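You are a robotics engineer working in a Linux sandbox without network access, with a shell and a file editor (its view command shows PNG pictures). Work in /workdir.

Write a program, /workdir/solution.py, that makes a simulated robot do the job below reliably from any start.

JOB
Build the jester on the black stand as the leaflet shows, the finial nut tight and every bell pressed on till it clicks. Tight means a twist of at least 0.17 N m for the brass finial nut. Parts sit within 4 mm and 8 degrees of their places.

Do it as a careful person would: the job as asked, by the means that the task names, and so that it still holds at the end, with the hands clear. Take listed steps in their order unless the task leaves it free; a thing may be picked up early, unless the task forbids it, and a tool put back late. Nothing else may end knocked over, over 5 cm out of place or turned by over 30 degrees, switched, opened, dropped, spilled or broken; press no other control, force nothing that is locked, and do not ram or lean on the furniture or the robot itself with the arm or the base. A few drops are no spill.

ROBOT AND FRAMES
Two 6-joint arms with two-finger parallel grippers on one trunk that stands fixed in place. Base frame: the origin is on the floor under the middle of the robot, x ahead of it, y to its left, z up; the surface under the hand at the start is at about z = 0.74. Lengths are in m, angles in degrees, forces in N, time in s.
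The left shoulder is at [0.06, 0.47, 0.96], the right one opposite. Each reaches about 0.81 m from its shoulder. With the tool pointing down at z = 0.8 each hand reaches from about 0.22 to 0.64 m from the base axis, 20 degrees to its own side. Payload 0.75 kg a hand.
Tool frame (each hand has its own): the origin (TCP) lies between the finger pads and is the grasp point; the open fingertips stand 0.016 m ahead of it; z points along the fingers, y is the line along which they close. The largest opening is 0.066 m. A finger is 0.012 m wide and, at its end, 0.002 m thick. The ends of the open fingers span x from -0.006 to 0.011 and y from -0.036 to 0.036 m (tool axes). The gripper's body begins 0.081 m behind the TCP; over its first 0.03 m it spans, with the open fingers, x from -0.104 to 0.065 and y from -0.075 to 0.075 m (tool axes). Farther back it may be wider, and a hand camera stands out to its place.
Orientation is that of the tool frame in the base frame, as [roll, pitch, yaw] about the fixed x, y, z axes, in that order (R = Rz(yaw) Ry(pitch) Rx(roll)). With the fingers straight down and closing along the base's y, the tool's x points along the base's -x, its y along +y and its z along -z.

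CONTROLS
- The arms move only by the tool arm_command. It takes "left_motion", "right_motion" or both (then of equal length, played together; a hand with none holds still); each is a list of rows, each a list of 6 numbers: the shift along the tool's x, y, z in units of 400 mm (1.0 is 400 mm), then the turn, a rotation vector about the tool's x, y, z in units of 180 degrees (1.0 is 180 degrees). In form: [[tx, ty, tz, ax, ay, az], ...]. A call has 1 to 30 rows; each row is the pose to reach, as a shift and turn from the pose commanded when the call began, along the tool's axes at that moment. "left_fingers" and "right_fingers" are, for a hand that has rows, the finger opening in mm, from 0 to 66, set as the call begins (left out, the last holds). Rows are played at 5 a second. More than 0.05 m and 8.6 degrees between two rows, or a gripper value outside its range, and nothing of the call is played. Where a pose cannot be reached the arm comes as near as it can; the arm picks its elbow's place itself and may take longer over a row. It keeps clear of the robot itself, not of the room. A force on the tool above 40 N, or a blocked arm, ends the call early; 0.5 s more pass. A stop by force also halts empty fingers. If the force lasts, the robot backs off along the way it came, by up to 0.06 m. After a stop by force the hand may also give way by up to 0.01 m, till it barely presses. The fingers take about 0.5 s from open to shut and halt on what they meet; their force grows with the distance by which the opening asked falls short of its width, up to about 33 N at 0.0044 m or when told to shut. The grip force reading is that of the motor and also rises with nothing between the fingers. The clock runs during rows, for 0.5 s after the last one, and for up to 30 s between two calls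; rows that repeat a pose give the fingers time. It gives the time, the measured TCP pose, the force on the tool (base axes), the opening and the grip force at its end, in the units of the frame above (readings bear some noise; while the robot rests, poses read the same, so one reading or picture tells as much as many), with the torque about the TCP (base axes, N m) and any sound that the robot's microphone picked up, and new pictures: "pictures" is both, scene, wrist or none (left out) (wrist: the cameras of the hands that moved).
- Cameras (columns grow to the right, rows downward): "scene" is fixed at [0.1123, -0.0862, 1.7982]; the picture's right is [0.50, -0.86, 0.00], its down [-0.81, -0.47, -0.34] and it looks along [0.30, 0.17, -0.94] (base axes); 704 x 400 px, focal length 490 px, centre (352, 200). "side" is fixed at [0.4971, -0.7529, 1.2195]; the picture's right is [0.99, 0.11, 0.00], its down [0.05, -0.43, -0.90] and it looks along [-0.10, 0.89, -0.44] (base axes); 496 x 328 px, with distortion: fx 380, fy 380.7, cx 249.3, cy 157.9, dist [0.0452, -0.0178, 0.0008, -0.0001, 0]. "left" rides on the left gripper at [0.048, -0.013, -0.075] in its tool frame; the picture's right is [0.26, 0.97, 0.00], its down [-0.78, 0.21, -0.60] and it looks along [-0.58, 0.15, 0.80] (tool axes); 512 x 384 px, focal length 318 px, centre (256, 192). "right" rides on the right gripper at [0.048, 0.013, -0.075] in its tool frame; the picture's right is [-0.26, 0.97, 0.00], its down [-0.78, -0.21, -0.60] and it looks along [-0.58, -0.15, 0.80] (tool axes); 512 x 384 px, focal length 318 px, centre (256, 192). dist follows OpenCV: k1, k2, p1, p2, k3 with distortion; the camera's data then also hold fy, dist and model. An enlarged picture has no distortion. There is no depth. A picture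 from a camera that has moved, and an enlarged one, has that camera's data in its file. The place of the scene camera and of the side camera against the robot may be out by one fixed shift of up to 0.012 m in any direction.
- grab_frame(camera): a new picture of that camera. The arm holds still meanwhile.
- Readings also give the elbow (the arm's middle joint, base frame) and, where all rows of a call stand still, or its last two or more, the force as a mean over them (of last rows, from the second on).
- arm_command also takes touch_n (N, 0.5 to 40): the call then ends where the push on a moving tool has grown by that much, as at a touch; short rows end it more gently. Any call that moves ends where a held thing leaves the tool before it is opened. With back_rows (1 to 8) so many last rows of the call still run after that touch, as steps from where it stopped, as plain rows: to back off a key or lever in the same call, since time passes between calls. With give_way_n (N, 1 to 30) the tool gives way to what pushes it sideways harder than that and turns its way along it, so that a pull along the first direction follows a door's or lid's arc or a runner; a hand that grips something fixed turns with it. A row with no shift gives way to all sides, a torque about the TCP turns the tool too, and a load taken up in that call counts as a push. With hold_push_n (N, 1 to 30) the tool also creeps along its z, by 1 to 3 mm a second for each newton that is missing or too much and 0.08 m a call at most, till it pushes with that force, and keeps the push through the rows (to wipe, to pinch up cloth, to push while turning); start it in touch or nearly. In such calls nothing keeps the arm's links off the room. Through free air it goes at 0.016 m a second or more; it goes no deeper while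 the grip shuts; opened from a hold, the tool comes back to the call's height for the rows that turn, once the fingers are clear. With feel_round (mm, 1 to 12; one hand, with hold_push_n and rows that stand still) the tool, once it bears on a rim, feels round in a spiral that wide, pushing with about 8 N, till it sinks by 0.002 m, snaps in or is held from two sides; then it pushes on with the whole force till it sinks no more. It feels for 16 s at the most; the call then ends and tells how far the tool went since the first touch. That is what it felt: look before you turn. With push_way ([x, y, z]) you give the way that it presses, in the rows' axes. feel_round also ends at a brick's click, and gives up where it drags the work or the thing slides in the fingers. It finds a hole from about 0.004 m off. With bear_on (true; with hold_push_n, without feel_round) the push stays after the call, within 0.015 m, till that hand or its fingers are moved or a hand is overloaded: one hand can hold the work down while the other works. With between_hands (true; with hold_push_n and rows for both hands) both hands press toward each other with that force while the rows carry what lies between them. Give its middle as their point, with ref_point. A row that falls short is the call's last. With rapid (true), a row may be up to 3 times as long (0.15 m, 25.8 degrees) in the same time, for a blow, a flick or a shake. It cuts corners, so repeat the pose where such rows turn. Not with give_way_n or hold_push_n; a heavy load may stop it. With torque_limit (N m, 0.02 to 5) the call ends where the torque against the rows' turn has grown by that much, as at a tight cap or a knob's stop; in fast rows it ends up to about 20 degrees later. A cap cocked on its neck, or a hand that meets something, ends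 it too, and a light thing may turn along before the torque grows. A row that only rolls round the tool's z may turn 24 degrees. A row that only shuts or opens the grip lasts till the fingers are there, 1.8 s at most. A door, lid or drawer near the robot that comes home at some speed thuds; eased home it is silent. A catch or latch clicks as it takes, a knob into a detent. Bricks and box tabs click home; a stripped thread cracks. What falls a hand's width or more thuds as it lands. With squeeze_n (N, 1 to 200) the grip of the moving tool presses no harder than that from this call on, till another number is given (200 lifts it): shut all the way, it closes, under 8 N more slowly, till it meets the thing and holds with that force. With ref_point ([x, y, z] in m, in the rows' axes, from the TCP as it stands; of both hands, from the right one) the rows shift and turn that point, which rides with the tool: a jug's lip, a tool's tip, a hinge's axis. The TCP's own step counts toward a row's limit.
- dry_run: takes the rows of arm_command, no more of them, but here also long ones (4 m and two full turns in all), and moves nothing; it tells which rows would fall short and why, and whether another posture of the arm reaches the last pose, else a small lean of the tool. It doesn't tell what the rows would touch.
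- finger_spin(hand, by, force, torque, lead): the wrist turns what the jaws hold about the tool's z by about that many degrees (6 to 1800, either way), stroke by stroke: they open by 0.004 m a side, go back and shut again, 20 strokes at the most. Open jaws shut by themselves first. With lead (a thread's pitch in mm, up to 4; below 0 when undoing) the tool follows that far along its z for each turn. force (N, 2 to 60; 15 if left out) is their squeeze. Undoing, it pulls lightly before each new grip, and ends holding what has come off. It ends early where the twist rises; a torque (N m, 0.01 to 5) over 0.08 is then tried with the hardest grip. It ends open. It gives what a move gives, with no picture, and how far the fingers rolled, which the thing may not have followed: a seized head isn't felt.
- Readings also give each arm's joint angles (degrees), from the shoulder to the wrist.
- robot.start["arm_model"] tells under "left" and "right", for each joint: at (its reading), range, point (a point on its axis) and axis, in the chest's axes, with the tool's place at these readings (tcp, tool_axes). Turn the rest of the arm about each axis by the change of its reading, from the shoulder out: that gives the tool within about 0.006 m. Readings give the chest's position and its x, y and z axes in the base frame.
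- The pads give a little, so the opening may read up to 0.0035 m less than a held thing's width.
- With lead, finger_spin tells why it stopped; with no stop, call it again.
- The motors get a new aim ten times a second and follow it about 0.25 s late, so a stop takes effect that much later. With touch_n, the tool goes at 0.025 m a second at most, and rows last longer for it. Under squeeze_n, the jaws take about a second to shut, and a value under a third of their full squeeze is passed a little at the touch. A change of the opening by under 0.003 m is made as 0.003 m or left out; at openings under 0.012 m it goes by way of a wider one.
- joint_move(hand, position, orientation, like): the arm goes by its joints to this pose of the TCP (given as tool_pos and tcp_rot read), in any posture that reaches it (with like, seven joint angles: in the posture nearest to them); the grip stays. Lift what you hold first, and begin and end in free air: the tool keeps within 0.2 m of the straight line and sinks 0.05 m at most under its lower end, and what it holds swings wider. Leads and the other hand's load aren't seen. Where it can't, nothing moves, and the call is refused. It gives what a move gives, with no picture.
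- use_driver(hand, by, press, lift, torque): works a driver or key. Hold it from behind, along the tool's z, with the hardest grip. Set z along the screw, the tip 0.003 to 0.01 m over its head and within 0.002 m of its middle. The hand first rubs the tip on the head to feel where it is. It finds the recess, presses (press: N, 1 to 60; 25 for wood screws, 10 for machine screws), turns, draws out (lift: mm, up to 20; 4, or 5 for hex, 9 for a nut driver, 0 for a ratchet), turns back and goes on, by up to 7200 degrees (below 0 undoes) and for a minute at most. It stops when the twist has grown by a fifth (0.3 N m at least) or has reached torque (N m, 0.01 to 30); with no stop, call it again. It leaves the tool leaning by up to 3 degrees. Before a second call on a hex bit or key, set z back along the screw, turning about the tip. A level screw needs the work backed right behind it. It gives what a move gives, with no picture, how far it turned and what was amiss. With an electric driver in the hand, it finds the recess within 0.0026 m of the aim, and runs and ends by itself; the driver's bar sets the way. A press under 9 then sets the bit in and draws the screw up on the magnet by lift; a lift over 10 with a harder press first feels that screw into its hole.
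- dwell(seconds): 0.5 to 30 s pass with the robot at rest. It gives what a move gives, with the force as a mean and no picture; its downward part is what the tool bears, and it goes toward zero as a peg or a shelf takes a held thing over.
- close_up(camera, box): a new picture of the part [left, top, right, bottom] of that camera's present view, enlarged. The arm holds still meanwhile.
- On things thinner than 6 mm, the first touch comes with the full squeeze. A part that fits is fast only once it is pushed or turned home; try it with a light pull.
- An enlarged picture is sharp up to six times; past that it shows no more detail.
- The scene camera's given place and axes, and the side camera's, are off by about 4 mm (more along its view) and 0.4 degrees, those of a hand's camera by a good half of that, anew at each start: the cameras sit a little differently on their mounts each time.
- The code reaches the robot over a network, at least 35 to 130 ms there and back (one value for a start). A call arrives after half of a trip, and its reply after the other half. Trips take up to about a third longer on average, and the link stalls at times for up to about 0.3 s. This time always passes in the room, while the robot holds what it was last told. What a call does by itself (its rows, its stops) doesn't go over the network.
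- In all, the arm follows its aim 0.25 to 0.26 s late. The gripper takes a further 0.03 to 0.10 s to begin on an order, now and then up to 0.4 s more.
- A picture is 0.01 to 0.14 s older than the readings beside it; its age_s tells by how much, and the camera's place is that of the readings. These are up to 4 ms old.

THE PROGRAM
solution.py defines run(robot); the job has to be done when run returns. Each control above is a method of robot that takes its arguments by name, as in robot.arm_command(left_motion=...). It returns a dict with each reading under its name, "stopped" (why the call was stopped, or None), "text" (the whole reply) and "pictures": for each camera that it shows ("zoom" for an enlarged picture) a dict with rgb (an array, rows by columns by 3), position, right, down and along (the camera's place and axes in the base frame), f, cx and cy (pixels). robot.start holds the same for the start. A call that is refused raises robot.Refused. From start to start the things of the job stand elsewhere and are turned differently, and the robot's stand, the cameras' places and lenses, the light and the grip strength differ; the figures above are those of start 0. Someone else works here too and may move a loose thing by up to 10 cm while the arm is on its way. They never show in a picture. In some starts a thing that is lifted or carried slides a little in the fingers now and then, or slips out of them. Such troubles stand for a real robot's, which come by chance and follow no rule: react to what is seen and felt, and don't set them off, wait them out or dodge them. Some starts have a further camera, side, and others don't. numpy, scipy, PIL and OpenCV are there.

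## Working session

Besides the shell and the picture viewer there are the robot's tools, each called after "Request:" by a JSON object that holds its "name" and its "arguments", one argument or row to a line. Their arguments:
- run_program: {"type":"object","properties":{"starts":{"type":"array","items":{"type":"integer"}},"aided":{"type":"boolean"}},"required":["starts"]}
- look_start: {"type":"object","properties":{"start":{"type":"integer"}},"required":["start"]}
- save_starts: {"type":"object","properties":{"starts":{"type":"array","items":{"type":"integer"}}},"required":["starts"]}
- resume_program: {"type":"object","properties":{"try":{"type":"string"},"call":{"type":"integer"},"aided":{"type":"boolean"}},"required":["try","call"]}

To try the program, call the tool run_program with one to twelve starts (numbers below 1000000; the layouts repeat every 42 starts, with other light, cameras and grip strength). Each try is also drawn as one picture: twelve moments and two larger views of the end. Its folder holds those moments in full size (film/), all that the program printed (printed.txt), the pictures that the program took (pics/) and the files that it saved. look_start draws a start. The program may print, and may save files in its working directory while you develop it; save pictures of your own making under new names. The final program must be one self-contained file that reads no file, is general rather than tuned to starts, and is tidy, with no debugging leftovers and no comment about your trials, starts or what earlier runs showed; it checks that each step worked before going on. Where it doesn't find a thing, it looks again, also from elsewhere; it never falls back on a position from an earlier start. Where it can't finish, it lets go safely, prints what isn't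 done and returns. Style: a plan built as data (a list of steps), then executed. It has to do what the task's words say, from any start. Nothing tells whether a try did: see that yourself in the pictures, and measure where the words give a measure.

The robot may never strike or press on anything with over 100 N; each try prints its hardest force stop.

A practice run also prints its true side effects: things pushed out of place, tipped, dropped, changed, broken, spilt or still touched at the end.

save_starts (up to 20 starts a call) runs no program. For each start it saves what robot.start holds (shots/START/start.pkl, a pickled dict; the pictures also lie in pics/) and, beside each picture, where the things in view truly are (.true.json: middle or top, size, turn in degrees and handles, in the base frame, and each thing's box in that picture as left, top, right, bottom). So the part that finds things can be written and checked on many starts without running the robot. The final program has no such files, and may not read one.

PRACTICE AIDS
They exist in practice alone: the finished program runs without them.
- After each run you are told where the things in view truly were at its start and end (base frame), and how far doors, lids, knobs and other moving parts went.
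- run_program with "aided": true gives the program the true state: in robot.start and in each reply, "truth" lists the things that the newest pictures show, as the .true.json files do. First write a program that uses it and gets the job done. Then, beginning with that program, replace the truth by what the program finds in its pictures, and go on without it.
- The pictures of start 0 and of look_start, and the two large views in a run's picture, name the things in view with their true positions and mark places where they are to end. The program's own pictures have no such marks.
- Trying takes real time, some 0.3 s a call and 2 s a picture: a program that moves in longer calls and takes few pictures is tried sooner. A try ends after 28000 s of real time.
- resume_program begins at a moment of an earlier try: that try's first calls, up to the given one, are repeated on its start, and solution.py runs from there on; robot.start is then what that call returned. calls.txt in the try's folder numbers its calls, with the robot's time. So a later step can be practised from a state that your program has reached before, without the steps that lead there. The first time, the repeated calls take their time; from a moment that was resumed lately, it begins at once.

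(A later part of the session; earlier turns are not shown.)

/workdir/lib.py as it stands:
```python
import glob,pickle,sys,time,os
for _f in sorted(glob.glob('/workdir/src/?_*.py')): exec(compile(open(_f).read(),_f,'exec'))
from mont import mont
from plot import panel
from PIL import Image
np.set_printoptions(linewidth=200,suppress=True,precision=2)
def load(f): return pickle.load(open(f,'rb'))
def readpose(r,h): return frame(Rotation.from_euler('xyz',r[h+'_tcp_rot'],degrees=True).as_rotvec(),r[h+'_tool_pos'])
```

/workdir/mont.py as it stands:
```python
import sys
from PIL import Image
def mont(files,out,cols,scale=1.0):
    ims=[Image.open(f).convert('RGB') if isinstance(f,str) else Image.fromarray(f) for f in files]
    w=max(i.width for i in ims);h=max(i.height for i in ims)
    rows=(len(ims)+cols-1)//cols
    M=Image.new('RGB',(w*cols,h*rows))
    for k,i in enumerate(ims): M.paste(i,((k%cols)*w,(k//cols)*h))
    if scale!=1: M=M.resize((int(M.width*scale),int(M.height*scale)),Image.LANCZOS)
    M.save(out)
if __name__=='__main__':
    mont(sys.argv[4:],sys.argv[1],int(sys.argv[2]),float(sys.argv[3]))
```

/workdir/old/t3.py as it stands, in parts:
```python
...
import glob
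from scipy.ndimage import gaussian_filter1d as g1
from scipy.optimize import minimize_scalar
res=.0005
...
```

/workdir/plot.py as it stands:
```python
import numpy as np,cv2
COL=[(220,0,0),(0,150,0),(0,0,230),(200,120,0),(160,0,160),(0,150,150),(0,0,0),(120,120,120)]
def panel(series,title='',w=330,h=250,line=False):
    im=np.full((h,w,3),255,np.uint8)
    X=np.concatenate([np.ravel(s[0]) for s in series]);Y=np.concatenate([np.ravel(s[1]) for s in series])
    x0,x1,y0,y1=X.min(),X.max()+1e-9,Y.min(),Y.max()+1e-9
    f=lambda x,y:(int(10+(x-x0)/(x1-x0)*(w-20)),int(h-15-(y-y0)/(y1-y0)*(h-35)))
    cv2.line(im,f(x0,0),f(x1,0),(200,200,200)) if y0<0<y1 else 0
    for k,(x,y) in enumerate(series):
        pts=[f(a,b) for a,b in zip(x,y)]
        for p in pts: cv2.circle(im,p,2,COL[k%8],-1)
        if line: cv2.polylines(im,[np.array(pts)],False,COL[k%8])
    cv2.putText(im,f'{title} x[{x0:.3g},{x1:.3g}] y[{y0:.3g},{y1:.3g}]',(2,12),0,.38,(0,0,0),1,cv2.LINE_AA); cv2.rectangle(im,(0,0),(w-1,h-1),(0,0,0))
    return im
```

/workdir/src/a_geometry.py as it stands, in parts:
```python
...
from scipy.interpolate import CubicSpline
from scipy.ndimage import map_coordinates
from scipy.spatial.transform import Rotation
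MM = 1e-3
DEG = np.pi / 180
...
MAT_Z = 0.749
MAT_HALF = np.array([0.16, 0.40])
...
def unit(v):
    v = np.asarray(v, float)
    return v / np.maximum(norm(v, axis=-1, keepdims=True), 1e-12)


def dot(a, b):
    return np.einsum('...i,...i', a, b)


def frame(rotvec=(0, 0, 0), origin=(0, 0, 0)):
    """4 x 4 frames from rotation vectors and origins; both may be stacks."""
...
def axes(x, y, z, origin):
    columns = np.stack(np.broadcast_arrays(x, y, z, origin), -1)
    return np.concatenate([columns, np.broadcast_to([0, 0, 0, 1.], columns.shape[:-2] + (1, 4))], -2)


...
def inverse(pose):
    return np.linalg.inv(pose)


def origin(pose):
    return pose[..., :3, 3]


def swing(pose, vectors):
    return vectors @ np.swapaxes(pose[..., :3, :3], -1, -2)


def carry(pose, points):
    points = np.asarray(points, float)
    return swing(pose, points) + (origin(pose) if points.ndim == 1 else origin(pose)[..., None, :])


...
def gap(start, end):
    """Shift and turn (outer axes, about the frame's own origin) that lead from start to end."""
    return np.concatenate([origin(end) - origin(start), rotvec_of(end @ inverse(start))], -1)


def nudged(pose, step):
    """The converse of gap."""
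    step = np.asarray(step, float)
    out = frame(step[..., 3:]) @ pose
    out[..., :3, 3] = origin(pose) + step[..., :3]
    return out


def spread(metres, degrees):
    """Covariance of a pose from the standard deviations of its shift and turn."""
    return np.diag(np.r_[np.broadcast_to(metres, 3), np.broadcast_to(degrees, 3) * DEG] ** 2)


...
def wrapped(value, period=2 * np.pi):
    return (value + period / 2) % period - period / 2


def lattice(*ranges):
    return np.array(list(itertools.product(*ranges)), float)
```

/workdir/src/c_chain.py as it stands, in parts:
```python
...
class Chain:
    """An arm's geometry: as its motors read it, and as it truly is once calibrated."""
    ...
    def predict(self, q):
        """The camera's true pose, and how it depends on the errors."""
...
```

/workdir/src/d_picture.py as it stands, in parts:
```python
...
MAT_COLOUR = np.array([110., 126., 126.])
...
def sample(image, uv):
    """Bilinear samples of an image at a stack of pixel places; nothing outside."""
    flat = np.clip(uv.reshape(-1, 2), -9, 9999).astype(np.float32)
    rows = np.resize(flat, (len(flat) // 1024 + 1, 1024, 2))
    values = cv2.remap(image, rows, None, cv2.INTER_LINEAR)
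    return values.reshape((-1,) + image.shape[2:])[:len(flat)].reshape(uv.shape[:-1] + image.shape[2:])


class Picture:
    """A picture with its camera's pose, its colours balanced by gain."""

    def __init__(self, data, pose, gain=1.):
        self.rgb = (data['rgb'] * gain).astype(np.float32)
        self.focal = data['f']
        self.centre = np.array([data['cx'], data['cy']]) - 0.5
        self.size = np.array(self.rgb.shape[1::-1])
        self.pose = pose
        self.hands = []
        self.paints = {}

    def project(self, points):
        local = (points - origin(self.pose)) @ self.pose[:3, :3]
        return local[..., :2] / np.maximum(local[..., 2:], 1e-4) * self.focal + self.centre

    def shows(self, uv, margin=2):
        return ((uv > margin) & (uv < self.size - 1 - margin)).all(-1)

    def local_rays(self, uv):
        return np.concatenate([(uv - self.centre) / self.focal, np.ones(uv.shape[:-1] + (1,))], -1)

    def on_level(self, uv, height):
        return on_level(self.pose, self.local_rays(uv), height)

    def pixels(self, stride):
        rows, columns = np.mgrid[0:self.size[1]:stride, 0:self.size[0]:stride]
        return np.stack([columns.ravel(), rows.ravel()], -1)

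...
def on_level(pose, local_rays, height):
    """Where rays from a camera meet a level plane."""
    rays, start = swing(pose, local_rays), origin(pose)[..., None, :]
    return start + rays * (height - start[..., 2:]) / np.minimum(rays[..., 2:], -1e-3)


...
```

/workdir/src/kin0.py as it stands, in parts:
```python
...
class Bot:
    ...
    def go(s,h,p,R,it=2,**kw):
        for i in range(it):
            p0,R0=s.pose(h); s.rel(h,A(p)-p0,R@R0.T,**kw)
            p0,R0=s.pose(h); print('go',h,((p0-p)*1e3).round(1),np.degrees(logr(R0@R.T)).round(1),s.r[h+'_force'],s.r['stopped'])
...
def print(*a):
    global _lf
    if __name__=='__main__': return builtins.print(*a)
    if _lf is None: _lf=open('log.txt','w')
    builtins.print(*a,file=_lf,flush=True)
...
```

View /workdir/v/m4.png

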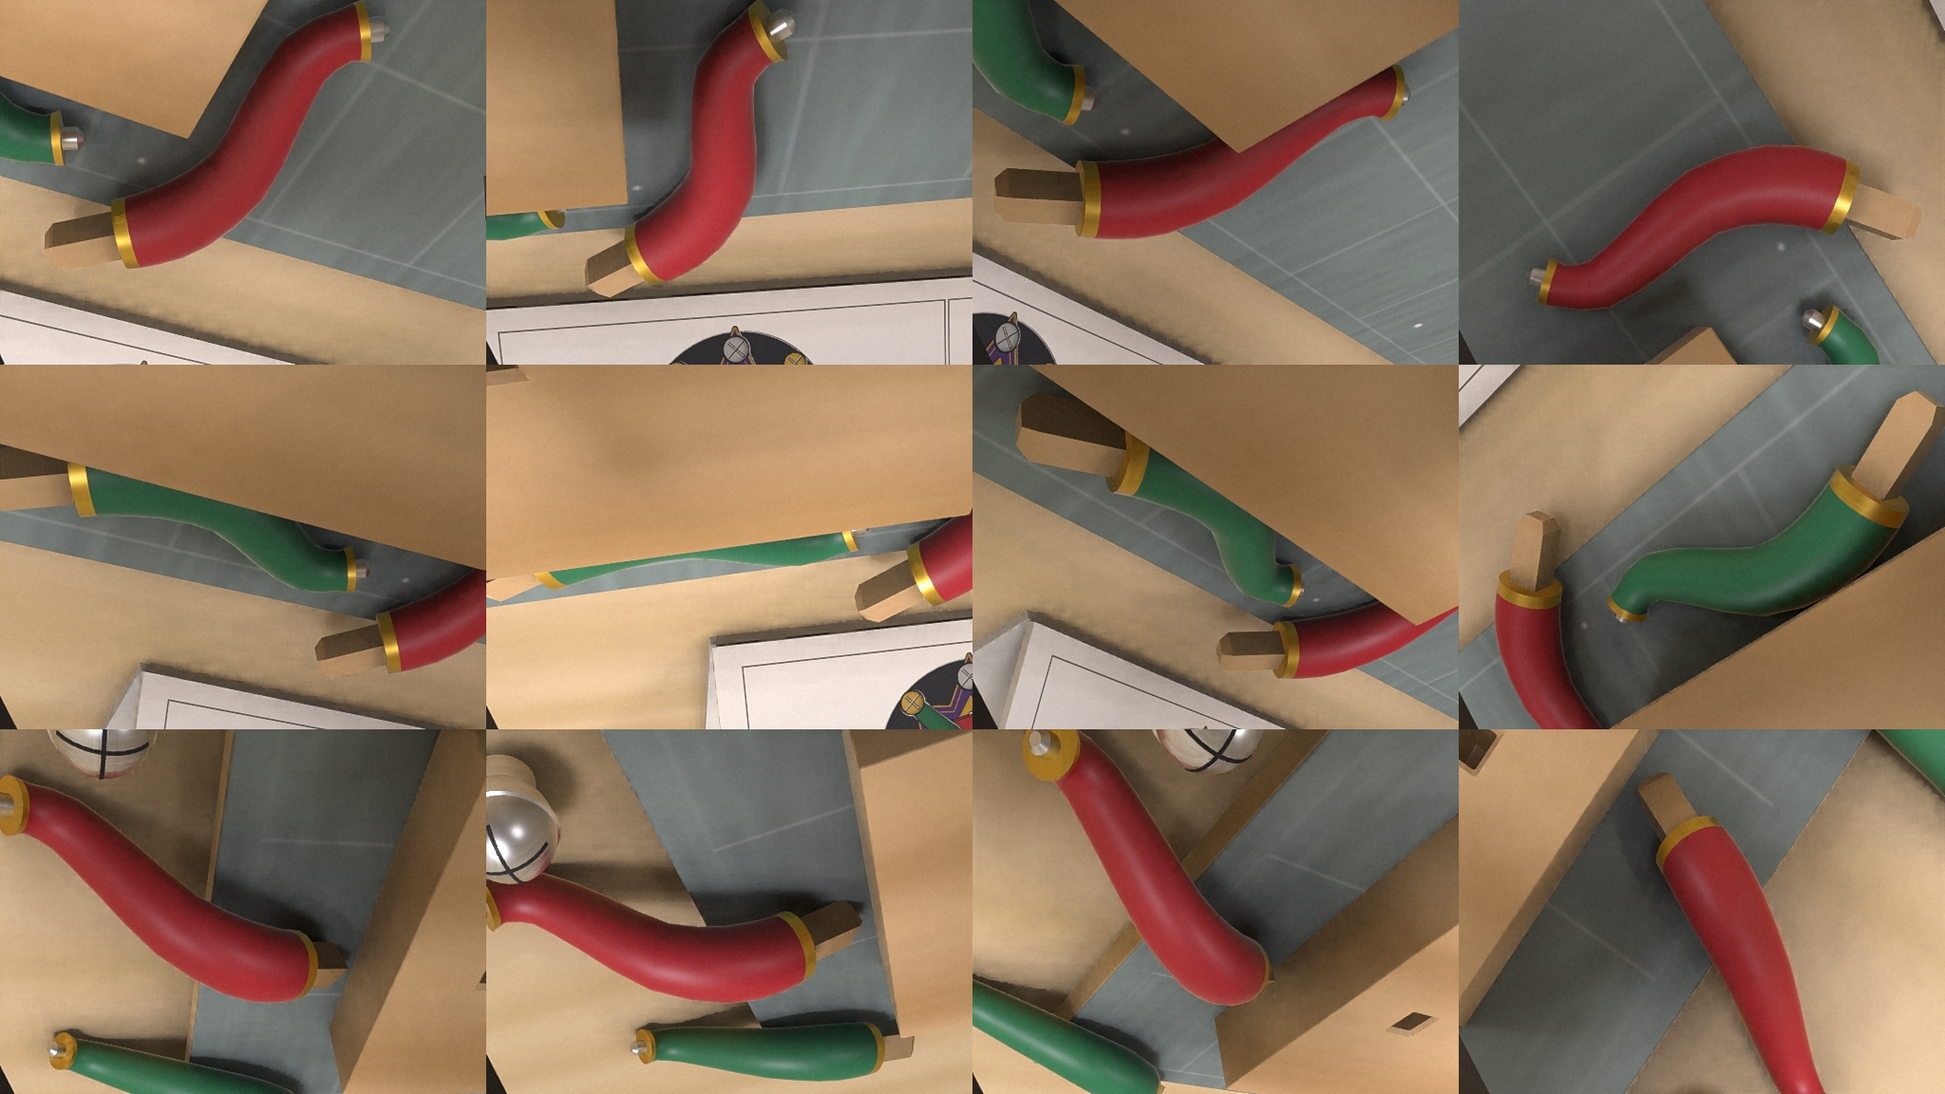

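```bash
cd /workdir && mv src/kin0.py old/ && cat > src/b_shapes.py <<'E'


# ---------------------------------------------------------------- shapes

ANY, PURPLE, YELLOW, RED, GREEN, WHITE, DARK, WOOD, MAT = range(9)


def polygon(radii, count):
    """Points round a closed outline whose corners lie at equal angles."""
    angles = np.linspace(0, 2 * np.pi, len(radii) + 1)
    corners = np.append(radii, radii[0]) * np.exp(1j * angles)
    return np.interp(np.arange(count) * 2 * np.pi / count, angles, corners)


def square(side):
    return [side / 2, side / 2 ** 0.5] * 4


def loft(sections, paints, count=32, at=(0, 0)):
    """Level outlines (radius or corner radii, height; in mm), and the paint between each two."""
    rings = []
    for radii, height in sections:
        flat = polygon(radii if np.ndim(radii) else [radii] * count, count) + complex(*at)
        rings.append(np.stack([flat.real, flat.imag, np.full(count, height)], -1))
    return np.array(rings) * MM, paints


def bar(sections, paint=DARK):
    """A closed run of rectangles (height, x from, x to, y from, y to; in mm)."""
    rings = [[(x1, y0, z), (x1, y1, z), (x0, y1, z), (x0, y0, z)] for z, x0, x1, y0, y1 in sections]
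    ends = [0.99 * np.mean(ring, 0) + 0.01 * np.array(ring) for ring in (rings[0], rings[-1])]
    return np.array(ends[:1] + rings + ends[1:]) * MM, paint


def subdivided(counts):
    """For items cut into so many pieces: each piece's item, and the share of it at the piece's middle."""
    item = np.repeat(np.arange(len(counts)), counts)
    return item, (np.arange(len(item)) - (np.cumsum(counts) - counts)[item] + 0.5) / counts[item]


class Shape:
    """A painted surface of four-cornered faces, with points along its edges and all over its skin."""

    def __init__(self, *lofts, grain=2 * MM):
        quads, paints, neighbours = [], [], []
        for rings, paint in lofts:
            ahead = np.roll(rings, -1, 1)
            faces = np.stack([rings[:-1], ahead[:-1], ahead[1:], rings[1:]], 2)
            index = sum(map(len, quads)) + np.arange(faces[..., 0, 0].size).reshape(faces.shape[:2])
            neighbours.append(np.stack([np.roll(index, -1, 1), np.r_[index[1:], index[-1:]]], -1).reshape(-1, 2))
            paints.append(np.array([np.broadcast_to(p, index.shape[1]) for p in
                                    (paint if isinstance(paint, list) else [paint] * len(index))]).ravel())
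            quads.append(faces.reshape(-1, 4, 3))
        self.quads, self.paints = np.concatenate(quads), np.concatenate(paints)
        a, b, c, d = np.moveaxis(self.quads, 1, 0)
        self.normals = unit(np.cross(c - a, d - b))
        self.middle = (a.min(0) + c.max(0)) / 2
        self.radius = norm(self.quads - self.middle, axis=-1).max()

        starts, runs = np.r_[b, c], np.r_[c - b, d - c]
        lengths = norm(runs, axis=1)
        counts = (lengths / (0.7 * grain)).astype(int) + 1
        edge, share = subdivided(counts)
        self.points, self.runs = starts[edge] + share[:, None] * runs[edge], (runs / counts[:, None])[edge]
        self.sides = np.stack([np.tile(np.arange(len(a)), 2), np.concatenate(neighbours).T.ravel()], -1)[edge]
        self.marked = ((dot(*self.normals[self.sides.T]) < np.cos(28 * DEG))
                       | np.not_equal(*self.paints[self.sides.T]))

        face, u = subdivided((np.maximum(norm(b - a, axis=1), norm(c - d, axis=1)) * 2 / grain).astype(int) + 1)
        low, high = a[face] + u[:, None] * (b - a)[face], d[face] + u[:, None] * (c - d)[face]
        strip, v = subdivided((norm(high - low, axis=1) * 2 / grain).astype(int) + 1)
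        self.skin = thinned(low[strip] + v[:, None] * (high - low)[strip], grain)


def thinned(points, grain):
    return points[np.unique(np.round(points / grain) @ [1, 1e3, 1e6], return_index=True)[1]]
E
cat > src/e_fit.py <<'E'


# ---------------------------------------------------------------- fitting shapes to pictures

def nearest_faces(picture, bodies, uv):
    """Depth and paint of the nearest face of the (shape, pose) bodies at each pixel place."""
    depths, paints = np.full(len(uv), np.inf), np.full(len(uv), -1)
    for shape, pose in bodies if len(uv) else ():
        local = inverse(picture.pose) @ pose
        middle = carry(local, shape.middle)
        rays = picture.local_rays(uv)
        near = np.nonzero(norm(np.cross(unit(rays), middle), axis=1) < shape.radius)[0]
        if not len(near):
            continue
        quads, normals = carry(local, shape.quads), swing(local, shape.normals)
        heights = dot(quads.mean(1), normals)
        faces = np.nonzero((heights < 0) & (quads[..., 2].min(1) > MM))[0]
        corners = quads[faces, :, :2] / quads[faces, :, 2:]
        (left, top), (right, bottom), (u, v) = corners.min(1).T, corners.max(1).T, rays[near, :2].T[..., None]
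        ray, face = np.nonzero((u > left) & (u < right) & (v > top) & (v < bottom))
        ray, spokes, face = near[ray], corners[face] - rays[near[ray], None, :2], faces[face]
        ahead = np.roll(spokes, -1, 1)
        inside = (spokes[..., 0] * ahead[..., 1] < spokes[..., 1] * ahead[..., 0]).all(1)
        ray, face = ray[inside], face[inside]
        depth = heights[face] / np.minimum(dot(rays[ray], normals[face]), -1e-9)
        depth = np.clip(depth, quads[face, :, 2].min(1), quads[face, :, 2].max(1))
        np.minimum.at(depths, ray, depth)
        first = depth == depths[ray]
        paints[ray[first]] = shape.paints[face[first]]
    return depths, paints


class Edges:
    """Where a picture shows edges near those that a shape at a pose would have."""

    def __init__(self, picture, shape, pose, others, reach):
        eye = carry(inverse(pose), origin(picture.pose))
        facing = (dot(shape.normals, eye - shape.quads.mean(1)) > 0)[shape.sides]
        keep = np.nonzero(facing.any(1) & (shape.marked | ~facing.all(1)))[0]
        points = carry(pose, shape.points[keep])
        depth = (points - origin(picture.pose)) @ picture.pose[:3, 2]
        uv = picture.project(points)
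        run = picture.project(points + swing(pose, shape.runs[keep])) - uv
        across = unit(run[:, ::-1] * [-1, 1])
        outward = (facing[keep, :1].astype(int) - facing[keep, 1:]) * across * 0.1 * MM * picture.focal / depth[:, None]
        seen = picture.shows(uv, 3) & (depth > 0.02)
        bodies = [(shape, pose)] + others + picture.hands
        seen[seen] = nearest_faces(picture, bodies, (uv + outward)[seen])[0] > depth[seen] - 0.7 * MM
        keep, points, depth, self.uv, self.across = keep[seen], points[seen], depth[seen], uv[seen], across[seen]
        self.index = keep
        self.pixel = norm(eye - shape.middle) / picture.focal
        self.lengths = norm(run[seen], axis=1) * self.pixel

        stride = max(1., reach / self.pixel / 16, 0.12 * MM / self.pixel)
        self.step = stride * self.pixel
        half = int(reach / self.step) + 5
        lines = self.uv[:, None] + self.across[:, None] * np.arange(-half, half + 1)[:, None] * stride
        colours = sample(picture.blurred(stride), lines)
        logs = np.log(colours + 12)
        change = norm(logs[:, 2:] - logs[:, :-2], axis=-1)
        before, here, after = change[:, 1:-3], change[:, 2:-2], change[:, 3:-1]
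        peaks = (here > before) & (here >= after) & picture.shows(lines[:, 3:-3], 2 * stride)
        self.places = (np.arange(3 - half, half - 2) + peaks * (after - before)
                       / (4 * here - 2 * before - 2 * after + 1e-6)) * self.step
        self.strengths = peaks * here ** 2 / (here ** 2 + 0.12 ** 2)
        paints = np.where(facing[keep], shape.paints[shape.sides[keep]], ANY)
        likeness = likenesses(colours)
        rows = np.arange(len(keep))
        for side, part in enumerate((slice(0, -6), slice(6, None))):
            own, other = paints[:, side], paints[:, 1 - side]
            self.strengths *= 0.1 + 0.9 * likeness[own, rows, part]
            self.strengths *= 1 - 0.6 * likeness[other, rows, part] * ((own != other) & (other != ANY))[:, None]

        lateral = np.c_[self.across, -dot(self.across, picture.local_rays(self.uv)[:, :2])]
        pushes = swing(picture.pose, lateral) * (self.pixel * picture.focal / depth)[:, None]
        self.slopes = np.hstack([pushes, np.cross(points - origin(pose), pushes)])

    def support(self, moves, blur):
        """The length of edge that is borne out after each of many sets of moves across the edges."""
        if not len(self.uv):
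            return np.zeros(len(moves))
        width = max(0.7, blur / self.step)
        field = np.minimum(gaussian_filter1d(self.strengths, width, mode='constant') * 2.5 * width, 1)
        field = np.pad(field, ((0, 0), (1, 1)))
        columns = np.clip(np.round(moves / self.step).astype(int) + field.shape[1] // 2, 0, field.shape[1] - 1)
        return field[np.arange(len(field)), columns] @ self.lengths

    def pulls(self, moves, blur):
        """How well each edge is borne out after these moves, and how much farther it should go."""
        misses = self.places - moves[:, None]
        shares = self.strengths * np.exp(-0.5 * misses ** 2 / (blur ** 2 + (0.6 * self.step) ** 2))
        total = shares.sum(1)
        return np.minimum(total, 1), (shares * misses).sum(1) / (total + 1e-9)


@dataclass
class Fit:
    pose: np.ndarray
    covariance: np.ndarray
    share: float
    length: float


def fit(shape, pose, freedom, pictures, others=(), rounds=3):
    """The pose that best suits the pictures' edges; freedom's rows are the likely steps away from the given one."""
    size = len(freedom)
    state, slips = np.zeros(size), np.zeros((len(pictures), 2))
    span = np.sqrt(((freedom[:, None, :3] + np.cross(freedom[:, None, 3:], swing(pose, shape.skin[::20]))) ** 2)
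                   .sum(0).max(1).mean())
    reach = np.clip(2.5 * span, 1.5 * MM, 14 * MM)
    for stage in range(rounds):
        views = [Edges(picture, shape, pose, list(others), reach) for picture in pictures]
        slopes = []
        for k, (view, picture) in enumerate(zip(views, pictures)):
            slopes.append(np.zeros((len(view.uv), size + slips.size)))
            slopes[k][:, :size] = view.slopes @ freedom.T
            slopes[k][:, size + 2 * k:size + 2 * k + 2] = view.across * picture.slack
        step = np.r_[np.zeros(size), slips.ravel()]
        if stage == 0 and span > MM:
            draws = np.random.default_rng(0).normal(size=(min(800, 10 * 3 ** size), size))
            for scale in (1.1, 0.45, 0.2):
                trials = step[:size] + np.r_[[0 * state], draws] * scale
                marks = sum(v.support(trials @ s[:, :size].T, span * scale / 4) for v, s in zip(views, slopes))
                step[:size] = trials[np.argmax((marks + 1e-9) * np.exp(-0.01 * (trials ** 2).sum(1)))]
        for blur in np.geomspace(reach / 5, max(reach / 14, 0.2 * MM), 6):
            normal, pull = np.eye(len(step)), -step - np.r_[state, 0 * slips.ravel()]
            length = 0.
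            for view, slope in zip(views, slopes):
                borne, misses = view.pulls(slope @ step, blur)
                length += borne @ view.lengths
                weights = borne * view.lengths / (2 * MM) / (blur ** 2 + (0.6 * view.step) ** 2)
                normal, pull = normal + slope.T @ (slope * weights[:, None]), pull + slope.T @ (weights * misses)
            step += np.linalg.solve(normal, pull)
        pose, state, slips = nudged(pose, step[:size] @ freedom), state + step[:size], step[size:]
        reach = max(reach / 3, 1.2 * MM)
    covariance = freedom.T @ np.linalg.inv(normal)[:size, :size] @ freedom
    return Fit(pose, covariance, length / (sum(view.lengths.sum() for view in views) + 5 * MM), length)


def free(metres, degrees, pose=np.eye(4), about=(0, 0, 0)):
    """Likely steps: along and about a frame's axes, the turns centred this far from the fitted origin."""
    ways = pose[:3, :3].T
    steps = np.block([[ways, np.zeros((3, 3))], [np.cross(about, ways), ways]])
    sizes = np.r_[np.broadcast_to(metres, 3), np.broadcast_to(degrees, 3) * DEG]
    return (steps * sizes[:, None])[sizes > 0]
E
python3 - <<'E'
import re
s=open('/workdir/src/a_geometry.py').read()
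s=s.replace("from scipy.ndimage import map_coordinates","from scipy.ndimage import gaussian_filter1d\nfrom scipy.spatial import cKDTree")
open('/workdir/src/a_geometry.py','w').write(s)
s=open('/workdir/src/d_picture.py').read()
s=s.replace('''class Picture:
''','''def ramp(value, low, high):
    return np.clip((value - low) / (high - low), 0, 1)


def likenesses(colours):
    """For each paint, how well these colours go with it (0 to 1)."""
    if not colours.size:
        return np.zeros((MAT + 1,) + colours.shape[:-1])
    hue, depth, light = np.moveaxis(cv2.cvtColor(colours, cv2.COLOR_RGB2HSV), -1, 0)

    def tint(middle, half, least):
        return ramp(abs(wrapped(hue - middle, 360)), 1.5 * half, half) * ramp(depth, least - 0.12, least)

    pale = ramp(depth, 0.36, 0.26)
    return np.array([np.ones_like(hue), tint(272, 22, 0.3), tint(45, 13, 0.62), tint(353, 14, 0.42),
                     tint(148, 22, 0.42), pale * ramp(light, 95, 135), ramp(light, 110, 70),
                     tint(31, 13, 0.25) * ramp(depth, 0.75, 0.62), pale * tint(175, 60, 0.06)])


class Picture:
''')
s=s.replace('''        self.paints = {}
''','''        self.slack = 0.4 * MM
        self.blurs = {}

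    def blurred(self, stride):
        level = round(2 * np.log2(stride))
        if level not in self.blurs:
            self.blurs[level] = cv2.GaussianBlur(self.rgb, (0, 0), 0.6 * 2 ** (level / 2))
        return self.blurs[level]
''')
open('/workdir/src/d_picture.py','w').write(s)
E
cat >> lib.py <<'E'
def overlay(pic,bodies,others=(),scale=1,gain=1.):
    im=np.clip(pic.rgb*gain,0,255).astype(np.uint8).copy()
    if scale!=1: im=cv2.resize(im,None,fx=scale,fy=scale,interpolation=cv2.INTER_CUBIC)
    for i,(sh,po) in enumerate(bodies):
        e=Edges(pic,sh,po,list(others)+[b for j,b in enumerate(bodies) if j!=i],1.2*MM)
        b,m=e.pulls(np.zeros(len(e.uv)),0.25*MM)
        for (u,v),w in zip(e.uv,b):
            cv2.circle(im,(int(((u+.5)*scale-.5)*16),int(((v+.5)*scale-.5)*16)),14,(0,255,0) if w>.3 else (255,0,255),-1,cv2.LINE_AA,4)
    return im
def fmt(T): return np.r_[origin(T)/MM,Rotation.from_matrix(T[:3,:3]).as_euler('xyz',degrees=True)]
E
cat > m0.py <<'E'
exec(open('lib.py').read())
import copy
dd=load('runs/009_start3/D.pkl'); D=dd['D']; mat=dd['mat']; CH={}
for h,(dct,s) in dd['cal'].items():
    c=Chain.__new__(Chain); c.__dict__=dct; CH[h]=c
def gain_of(h):
    cs=[]
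    for n,d in D.items():
        if n.startswith('c_'+h):
            p=Picture(d['pics'][0],CH[h].predict(d['q'])[0]); uv=p.pixels(4); m=(abs(carry(inverse(mat),p.on_level(uv,MAT_Z))[:,:2])<MAT_HALF).all(1)
            cs.append(sample(p.rgb,uv[m]))
    return MAT_COLOUR/np.median(np.concatenate(cs),0)
G={h:gain_of(h) for h in CH}
def pic(n,k=-1):
    d=D[n]; ch=CH[d['h']]; cam=ch.predict(d['q'])[0]
    if d['grid']:
        P=spread(.35*MM,.08); cam=nudged(cam,P@np.linalg.inv(P+d['grid'][1])@gap(cam,d['grid'][0]))
    return Picture(d['pics'][k],cam,G[d['h']])
def tri(obs):
    A=np.zeros((3,3));b=np.zeros(3);R=[]
    for p,uv in obs:
        r=unit(swing(p.pose,p.local_rays(np.array(uv,float)))); M=np.eye(3)-np.outer(r,r); A+=M; b+=M@origin(p.pose); R.append((M,origin(p.pose)))
    x=np.linalg.solve(A,b); return x,[norm(M@(x-o))/MM for M,o in R]
def shapefit(make,params,insts,iters=(2,1.5,1,.6,.4,.3,.25,.2),sig=2.,fixed=()):
    """insts: list of [pose,freedom,pictures,others]"""
    names=[n for n in params if n not in fixed]; p0=np.array([params[n] for n in names],float); p=p0.copy()
    mk=lambda v:make(**{**params,**dict(zip(names,v))})
    for blur in iters:
        sh=mk(p); Ds=[]
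        for i in range(len(p)):
            for e in (1e-5,-1e-5,1e-7):
                s2=mk(p+e*np.eye(len(p))[i])
                if len(s2.points)==len(sh.points): break
            Ds.append((s2.points-sh.points)/e if len(s2.points)==len(sh.points) else 0*sh.points)
        Ds=np.array(Ds); n=len(p)+sum(len(i[1])+2*len(i[2]) for i in insts); rows=[]; o=len(p); offs=[]
        for pose,fr,pics,others in insts:
            o0=o; offs.append(o); o+=len(fr)
            for pc in pics:
                e=Edges(pc,sh,pose,others,max(3*blur,1.5)*MM); J=np.zeros((len(e.uv),n))
                J[:,:len(p)]=dot(swing(pose,Ds[:,e.index]),e.slopes[:,:3]).T; J[:,o0:o0+len(fr)]=e.slopes@fr.T; J[:,o:o+2]=e.across*pc.slack*.6; o+=2; rows.append((e,J))
        x=np.zeros(n); w0=np.r_[np.full(len(p),sig**-2.),np.ones(n-len(p))]
        for it in range(5):
            N=np.diag(w0); g=-w0*(x+np.r_[p-p0,np.zeros(n-len(p))]); L=0
            for e,J in rows:
                b,m=e.pulls(J@x,max(blur,.5 if it<2 else 0)*MM); w=b*e.lengths/(2*MM)/(blur*MM)**2; N+=J.T@(J*w[:,None]); g+=J.T@(w*m); L+=b@e.lengths
            x+=np.linalg.solve(N,g)
        p+=x[:len(p)]
        for i,o in zip(insts,offs): i[0]=nudged(i[0],x[o:o+len(i[1])]@i[1])
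    sd=np.sqrt(np.diag(np.linalg.inv(N)))
    print('share %.2f'%(L/sum(e.lengths.sum() for e,J in rows)),', '.join('%s=%.2f(%.2f)'%t for t in zip(names,p,sd)))
    return mk(p),{**params,**dict(zip(names,np.round(p,2)))}
def shown(sh,pose,pics,others=[],scale=1):
    out=[]
    for pc in pics:
        f=fit(sh,pose,free([.4*MM,.4*MM,0],0,pc.pose),[(lambda c:(setattr(c,'slack',1e-6),c)[1])(copy.copy(pc))],others,2); out.append(overlay(pc,[(sh,f.pose)],others,scale))
    return out
E
cat > m1.py <<'E'
exec(open('m0.py').read())
print(G, fmt(mat))
k=1/.95
for n,obs in (('ruff',[('o_ruff0',(199*k,178*k)),('o_ruff1',((695-486.4)*k,168*k))]),('frill',[('o_frill0',((1154-972.8)*k,150*k)),('o_frill1',((1675-1459.2)*k,152*k))]),
  ('head',[('o_head0',(167*k,(586-364.8)*k)),('o_head1',((648-486.4)*k,(627-364.8)*k)),('o_head2',((1139-972.8)*k,(691-364.8)*k))]),
  ('crown',[('o_crown0',(182*k,(939-729.6)*k)),('o_crown1',((664-486.4)*k,(928-729.6)*k))])):
    x,r=tri([(pic(a),b) for a,b in obs]); print(n,x/MM,np.array(r))
print(pic('o_nut0').on_level(np.array([[(1098-972.8)*k,(931-729.6)*k]]),.776)/MM,pic('o_stand0').on_level(np.array([[(1557-1459.2)*k,(976-729.6)*k]]),.905)/MM)
E
python3 m1.py
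```

```text
{'left': array([1.09, 1.18, 1.2 ]), 'right': array([1.01, 1.12, 1.21])} [454.57  92.13 749.     0.     0.    -1.5 ]
ruff [533.46 281.18 765.27] [0.03 0.03]
frill [346.41 473.83 762.32] [0.02 0.02]
head [324.75 296.72 804.91] [0.16 0.07 0.12]
crown [318.36 211.98 771.34] [0. 0.]
[[422.24 281.09 776.  ]] [[414.71  67.25 905.  ]]
```

```bash
cd /workdir && cat > m1.py <<'E'
exec(open('m0.py').read())
def pin(at,z0,r,top,ch,rc): return loft([(r,z0),(r,top-ch),(rc,top),(0.01,top)],ANY,12,at)
def ruff(s,v,l,t,si,vi,li,hub,h1,hub2,top,hole,pr,r,pt,ch,rc,d,dr):
    a,b=[s,v,l,v]*4,[si,vi,li,vi]*4
    return Shape(loft([(square(hole),0),(a,0),(a,t),(b,t),(hub,t),(hub,h1),(hub2,top),(square(hole),top),(square(hole),0)],[ANY,YELLOW,YELLOW,PURPLE,PURPLE,PURPLE,PURPLE,DARK]),
       *[pin(c*pr/2**.5,t,r,pt,ch,rc) for c in lattice([-1,1],[-1,1])],*[loft([(dr,t),(dr,t+.02),(.01,t+.02)],WHITE,8,(c.real,c.imag)) for c in polygon([d]*8,8)])
def frill(s,v,l,t,hub,h1,hub2,top,hole,d,dr):
    a=[s,v,l,v]*4
    return Shape(loft([(square(hole),0),(a,0),(a,t),(hub,t),(hub,h1),(hub2,top),(square(hole),top),(square(hole),0)],[YELLOW]*6+[DARK]),*[loft([(dr,t),(dr,t+.02),(.01,t+.02)],WHITE,8,(c.real,c.imag)) for c in polygon([d]*8,8)])
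def crown(r0,r1,z1,zb,za,r2,top,hole,hr,hs):
    f=lambda z:r0+(r1-r0)*z/z1
    return Shape(loft([(square(hole),0),(r0,0),(f(za),za),(f(zb),zb),(r1,z1),(r2,top),(square(hole),top),(square(hole),0)],[ANY,YELLOW,ANY,YELLOW,RED,RED,DARK],48),
       *[loft([(square(hs+.1),top+.02),(square(hs),top+.02),(.01,top+.02)],[RED,DARK],8,(c.real,c.imag)) for c in polygon([hr]*4,4)])
def head(r0,r1,r2,r3,r4,r5,r6,top,hole):
    z=np.linspace(0,top,15); r=CubicSpline(np.linspace(0,top,7),[r0,r1,r2,r3,r4,r5,r6])(z)
    side=np.where(abs(wrapped(np.arange(.5,48)*7.5-45,360))<97.5,WHITE,DARK)
    return Shape(loft([(square(hole),0),*zip(r,z),(square(hole),top),(square(hole),0)],[ANY]+[side]*15+[DARK],48))
out=[]
for n,mk,P,xy,per,fx in (('ruff',ruff,dict(s=56,v=42,l=74,t=4,si=53,vi=40,li=69,hub=14,h1=15,hub2=13,top=16,hole=8.6,pr=57,r=2,pt=9,ch=1,rc=1.2,d=39,dr=1.6),(533.5,281.2),90,()),
   ('frill',frill,dict(s=44,v=29,l=44,t=4,hub=12.5,h1=12,hub2=11.5,top=13,hole=8.6,d=31,dr=1.8),(346.4,473.8),90,()),
   ('crown',crown,dict(r0=29,r1=30,z1=20.5,zb=18,za=2,r2=29,top=22,hole=8.6,hr=21,hs=8.6),(318.4,212),90,()),
   ('head',head,dict(r0=12,r1=21,r2=25,r3=27.5,r4=28,r5=27,r6=25,top=56,hole=8.6),(324.8,296.7),360,())):
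    pics=[pic(f'o_{n}{k}') for k in range(5)]; t=time.time(); sh=mk(**P); t1=time.time()
    fs=[fit(sh,frame(Z*y*DEG,np.r_[xy,749]*MM),free([MM,MM,0],[0,0,6]),pics[:2],rounds=2) for y in range(0,per,15)]; f=max(fs,key=lambda f:f.length)
    print(n,len(sh.quads),len(sh.points),len(sh.skin),t1-t,time.time()-t1,np.array([f.share for f in fs]),fmt(f.pose))
    I=[[f.pose,free([MM,MM,0],[.3,.3,2]),pics,[]]]; sh,P=shapefit(mk,P,I,fixed=fx); print(fmt(I[0][0]))
    out+=shown(sh,I[0][0],pics[:3])
mont(out,'v/a.png',4,.95)
E
python3 m1.py
```

```text
ruff 528 5068 5172 0.0075418949127197266 0.3540339469909668 [0.08 0.08 0.08 0.3  0.3  0.06] [532.12 281.33 749.     0.     0.    54.47]
share 0.49 s=58.17(0.04), v=42.23(0.02), l=76.28(0.06), t=3.61(0.03), si=55.12(0.04), vi=39.40(0.02), li=70.42(0.06), hub=15.03(0.02), h1=13.88(0.06), hub2=15.11(0.02), top=14.01(0.05), hole=7.87(0.10), pr=57.05(0.02), r=2.31(0.03), pt=6.73(0.05), ch=0.25(0.23), rc=2.45(0.02), d=39.10(0.03), dr=1.90(0.02)
[533.63 281.19 749.     0.04   0.03  54.39]
frill 352 3212 2556 0.0035932064056396484 0.17673277854919434 [0.39 0.38 0.41 0.4  0.36 0.4 ] [345.53 473.49 749.     0.     0.    31.86]
share 0.55 s=45.03(0.06), v=29.13(0.02), l=44.93(0.06), t=3.85(0.05), hub=13.00(0.02), h1=11.94(1.96), hub2=13.07(0.02), top=11.25(0.06), hole=7.86(0.10), d=30.39(0.03), dr=1.87(0.02)
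[346.46 474.04 749.    -0.07   0.18  31.84]
crown 400 4488 2640 0.0029213428497314453 0.18541312217712402 [0.33 0.3  0.29 0.29 0.3  0.3 ] [318.84 211.94 749.     0.     0.    -3.6 ]
share 0.54 r0=29.36(0.06), r1=30.18(0.01), z1=20.27(0.08), zb=17.96(0.08), za=2.45(0.08), r2=28.59(0.01), top=21.74(0.08), hole=8.21(0.06), hr=22.02(0.03), hs=8.18(0.04)
[318.51 211.79 749.     0.08   0.18  -3.62]
head 816 7360 3888 0.0077419281005859375 0.5267000198364258 [0.07 0.07 0.11 0.11 0.14 0.14 0.15 0.15 0.16 0.19 0.27 0.27 0.25 0.15 0.14 0.12 0.13 0.1  0.08 0.07 0.06 0.06 0.07 0.07] [326.12 297.11 749.     0.     0.   160.87]
share 0.56 r0=12.79(1.04), r1=23.16(0.12), r2=26.57(0.06), r3=27.88(0.04), r4=27.71(0.04), r5=26.37(0.03), r6=24.04(0.02), top=55.66(0.13), hole=8.18(0.04)
[324.57 296.53 749.     0.2   -0.23 160.13]
```

View /workdir/v/a.png

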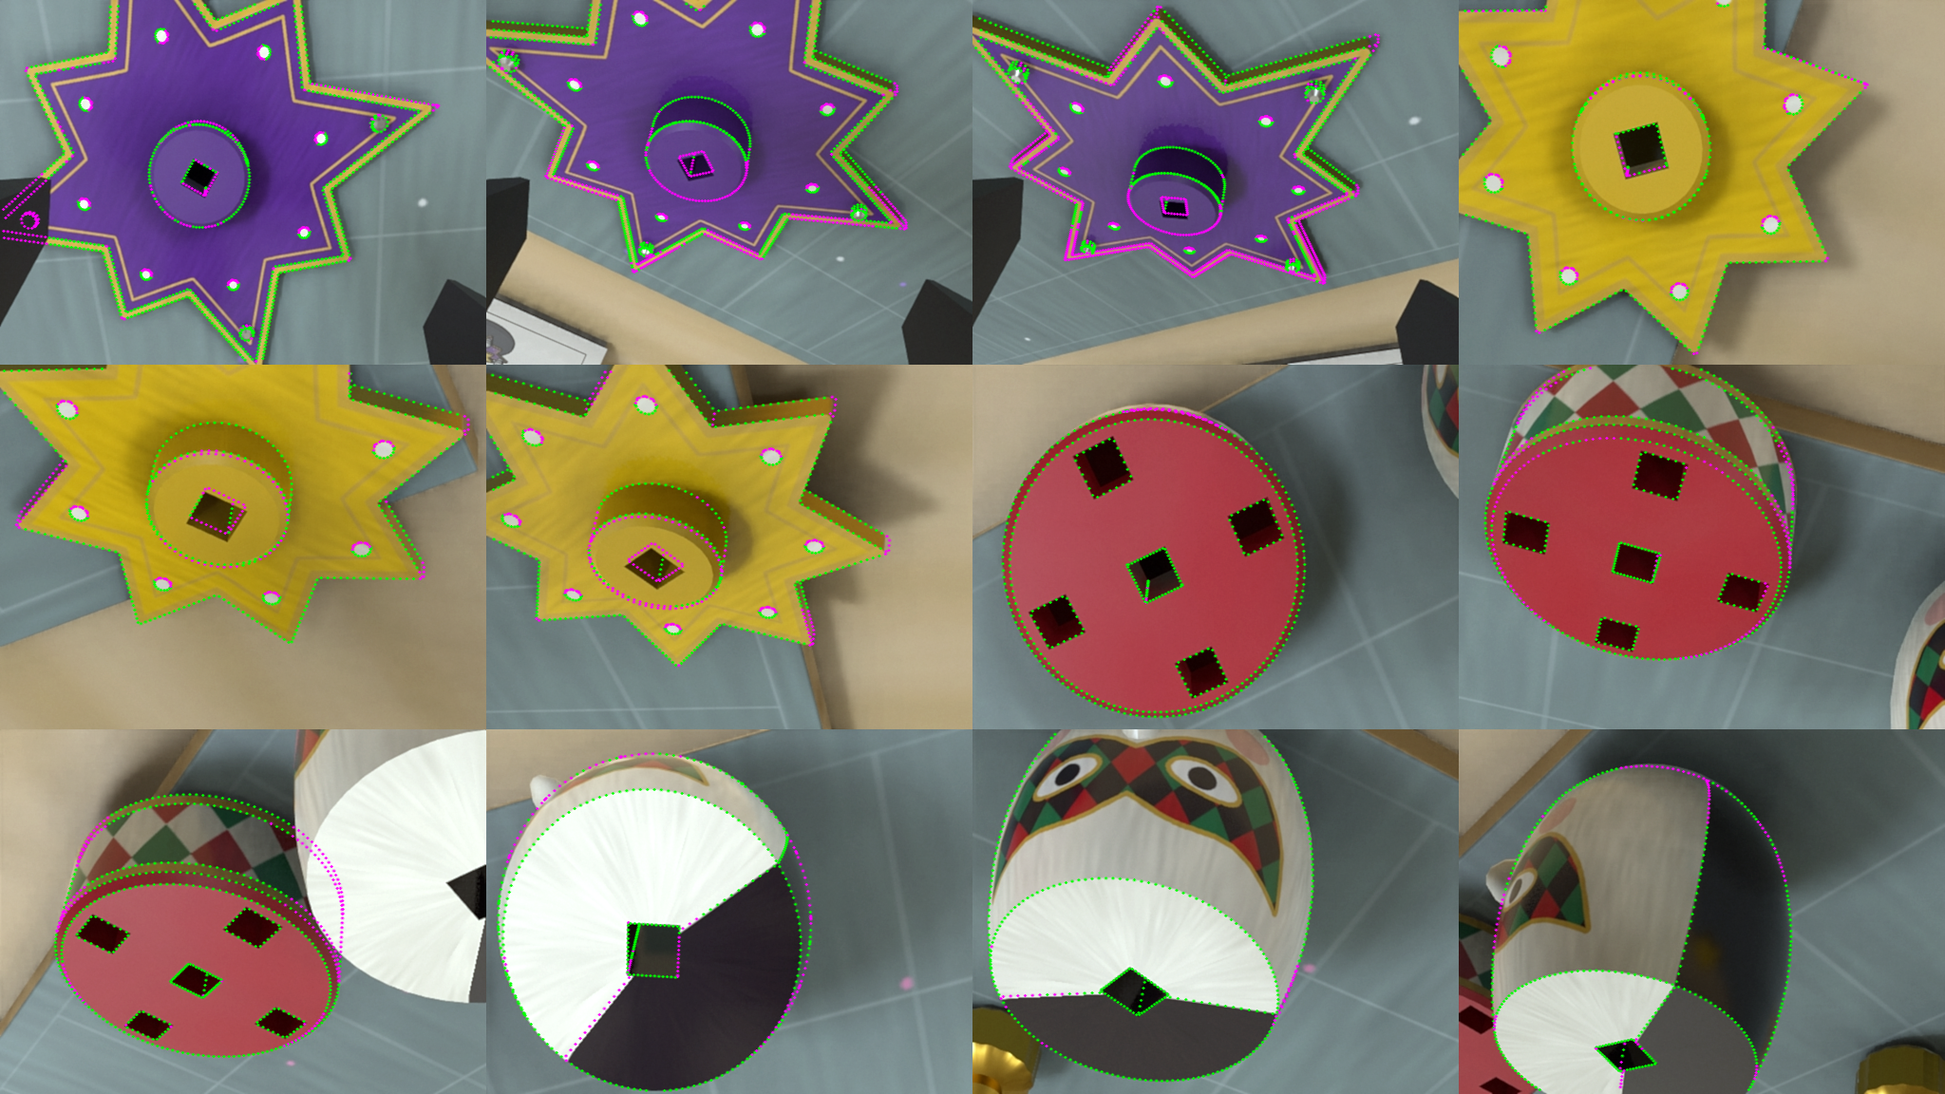

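```bash
cd /workdir && python3 - <<'E'
s=open('/workdir/src/e_fit.py').read()
a=s.index("        logs = np.log(colours + 12)"); b=s.index("        paints = np.where(facing[keep]")
s=s[:a]+'''        change = norm(colours[:, 2:] - colours[:, :-2], axis=-1)
        before, here, after = change[:, :-2], change[:, 1:-1], change[:, 2:]
        peaks = (here > before) & (here >= after) & picture.shows(lines[:, 2:-2], 2 * stride)
        self.places = (np.arange(2 - half, half - 1) + peaks * (after - before)
                       / np.maximum(4 * here - 2 * before - 2 * after, 1e-6)) * self.step
        logs = np.log(colours + 12)
        contrast = ((logs[:, 3:-1] - logs[:, 1:-3]) ** 2).sum(-1)
        self.strengths = peaks * contrast / (contrast + 0.12 ** 2)
'''+s[b:]
s=s.replace("(slice(0, -6), slice(6, None))","(slice(0, -4), slice(4, None))").replace("half = int(reach / self.step) + 5","half = int(reach / self.step) + 4")
open('/workdir/src/e_fit.py','w').write(s)
s=open('/workdir/src/d_picture.py').read()
s=s.replace("tint(45, 13, 0.62)","tint(47, 14, 0.58)").replace("tint(31, 13, 0.25)","tint(36, 13, 0.25)")
open('/workdir/src/d_picture.py','w').write(s)
s=open('/workdir/m1.py').read()
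s=s.replace("dict(s=56,v=42,l=74,t=4,si=53,vi=40,li=69,hub=14,h1=15,hub2=13,top=16,hole=8.6,pr=57,r=2,pt=9,ch=1,rc=1.2,d=39,dr=1.6),(533.5,281.2),90,()","dict(s=58,v=42.2,l=76,t=4,si=55,vi=39.4,li=70.4,hub=15,h1=14.8,hub2=13.8,top=16,hole=8.5,pr=57,r=2.3,pt=9,ch=1.5,rc=1.2,d=39,dr=1.8),(533.5,281.2),90,('top','hub2','h1','ch','rc')")
s=s.replace("hub=12.5,h1=12,hub2=11.5,top=13,hole=8.6,d=31,dr=1.8),(346.4,473.8),90,()","hub=13,h1=11.8,hub2=11.8,top=13,hole=8.6,d=30.4,dr=1.8),(346.4,473.8),90,('top','hub2','h1')")
open('/workdir/m1.py','w').write(s)
E
python3 m1.py
cat > m2.py <<'E'
exec(open('m0.py').read())
# rectified side elevation through the axis
def elev(p,xy,r,z0,z1,s):
    c=np.r_[xy,749]*MM; u=unit(np.cross(Z,origin(p.pose)-c)); a,z=np.meshgrid(np.arange(-r,r,1/s),np.arange(z1,z0,-1/s))
    return grid(sample(p.rgb,p.project(c+(a[...,None]*u+z[...,None]*Z)*MM)),-r,z1,s)
def grid(im,x0,y1,s,step=5):
    im=np.clip(im,0,255).astype(np.uint8).copy()
    for x in range(-200,200,step):
        for y in range(-200,200,step): cv2.circle(im,(int((x-x0)*s),int((y1-y)*s)),1,(255,255,255) if x%10 or y%10 else (0,0,255),-1)
        if x%10==0: cv2.putText(im,str(x),(int((x-x0)*s)-6,10),0,.35,(0,255,255)); cv2.putText(im,str(x),(0,int((y1-x)*s)+3),0,.35,(0,255,255))
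    return im
if __name__=='__main__':
  k=1/.95
  A,r=tri([(pic('o_horn00'),(124*k,233*k)),(pic('o_horn02'),((1092-972.8)*k,201*k)),(pic('o_horn03'),((1845-1459.2)*k,197*k))]); print(A/MM,r)
  B,r=tri([(pic('o_horn00'),(363*k,31*k)),(pic('o_horn02'),((1398-972.8)*k,92*k)),(pic('o_horn03'),((1549-1459.2)*k,282*k))]); print(B/MM,r)
  C,r=tri([(pic('o_horn00'),(47*k,245*k)),(pic('o_horn02'),((998-972.8)*k,194*k)),(pic('o_horn03'),((1918-1459.2)*k,222*k))]); print(C/MM,r)
  z=unit(A-C); y=unit(np.cross(z,B-A)); T=axes(np.cross(y,z),y,z,A); print(fmt(T),carry(inverse(T),[B,C])/MM); pickle.dump(T,open('v/hornT.pkl','wb'))
  a,zz=np.meshgrid(np.arange(-20,55,1/6),np.arange(70,-22,-1/6))
  out=[grid(sample(p.rgb,p.project(carry(T,np.stack([a,0*a,zz],-1)*MM))),-20,70,6) for p in (pic('o_horn00'),pic('o_horn03'))]
  out+=[elev(pic('o_stand2'),(414.7,67.3),15,128,162,16),elev(pic('o_stand5'),(414.7,67.3),15,128,162,16),elev(pic('o_stand3'),(414.7,67.3),80,-60,120,3),elev(pic('o_nut2'),(422.2,281.1),17,-8,32,14)]
  for i in (0,1):
    p=pic(f'o_bell{i}0'); out.append(p.rgb.clip(0,255).astype(np.uint8))
  mont(out,'v/a.png',4)
E
python3 m2.py
```

```text
ruff 528 5287 5412 0.009405136108398438 0.38164663314819336 [0.11 0.11 0.12 0.53 0.54 0.1 ] [533.65 281.32 749.     0.     0.    54.38]
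share 0.50 s=57.93(0.03), v=42.20(2.00), l=75.96(0.05), t=3.92(0.02), si=55.25(0.04), vi=39.40(2.00), li=70.68(0.06), hub=15.09(0.02), hole=8.27(0.06), pr=57.63(0.03), r=2.75(0.02), pt=5.84(0.05), d=39.06(0.03), dr=1.80(0.02)
[533.63 281.19 749.     0.02   0.02  54.39]
frill 352 3224 2524 0.003453493118286133 0.1751561164855957 [0.45 0.44 0.49 0.46 0.43 0.47] [345.75 473.49 749.     0.     0.    31.91]
share 0.54 s=44.99(0.05), v=29.06(0.02), l=44.90(0.06), t=4.07(0.03), hub=13.05(0.02), hole=8.35(0.08), d=30.38(0.03), dr=1.78(0.02)
[346.47 474.06 749.     0.01   0.08  31.86]
crown 400 4488 2640 0.0028574466705322266 0.18250441551208496 [0.33 0.3  0.29 0.29 0.29 0.3 ] [318.52 212.11 749.     0.     0.    -3.6 ]
share 0.54 r0=29.44(0.05), r1=30.21(0.01), z1=20.19(0.08), zb=17.95(0.08), za=2.41(0.07), r2=28.58(0.01), top=21.67(0.08), hole=8.38(0.07), hr=22.03(0.03), hs=8.38(0.03)
[318.55 211.77 749.     0.06   0.13  -3.62]
head 816 7360 3888 0.003737926483154297 0.5698721408843994 [0.07 0.07 0.1  0.11 0.13 0.14 0.15 0.16 0.17 0.18 0.26 0.24 0.24 0.15 0.13 0.12 0.11 0.1  0.09 0.07 0.06 0.06 0.06 0.07] [325.78 296.99 749.     0.     0.   160.89]
share 0.58 r0=12.63(1.03), r1=23.15(0.12), r2=26.54(0.06), r3=27.87(0.04), r4=27.70(0.04), r5=26.35(0.03), r6=24.03(0.02), top=55.76(0.13), hole=8.39(0.04)
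[324.63 296.54 749.     0.17  -0.15 160.53]
[608.91 -46.91 758.63] [np.float64(0.6728279821258281), np.float64(1.4267650037096897), np.float64(1.4852622437076604)]
[543.02 -21.86 755.4 ] [np.float64(0.2863666195439118), np.float64(1.1804503091726266), np.float64(0.9971511337611594)]
[621.32 -62.43 756.84] [np.float64(0.7980739223464514), np.float64(0.7900197438368824), np.float64(0.8872661849090586)]
[ 608.91  -46.91  758.63   84.72   13.53 -142.58] [[ 36.83  -0.    60.19]
 [ -0.    -0.   -19.95]]
```

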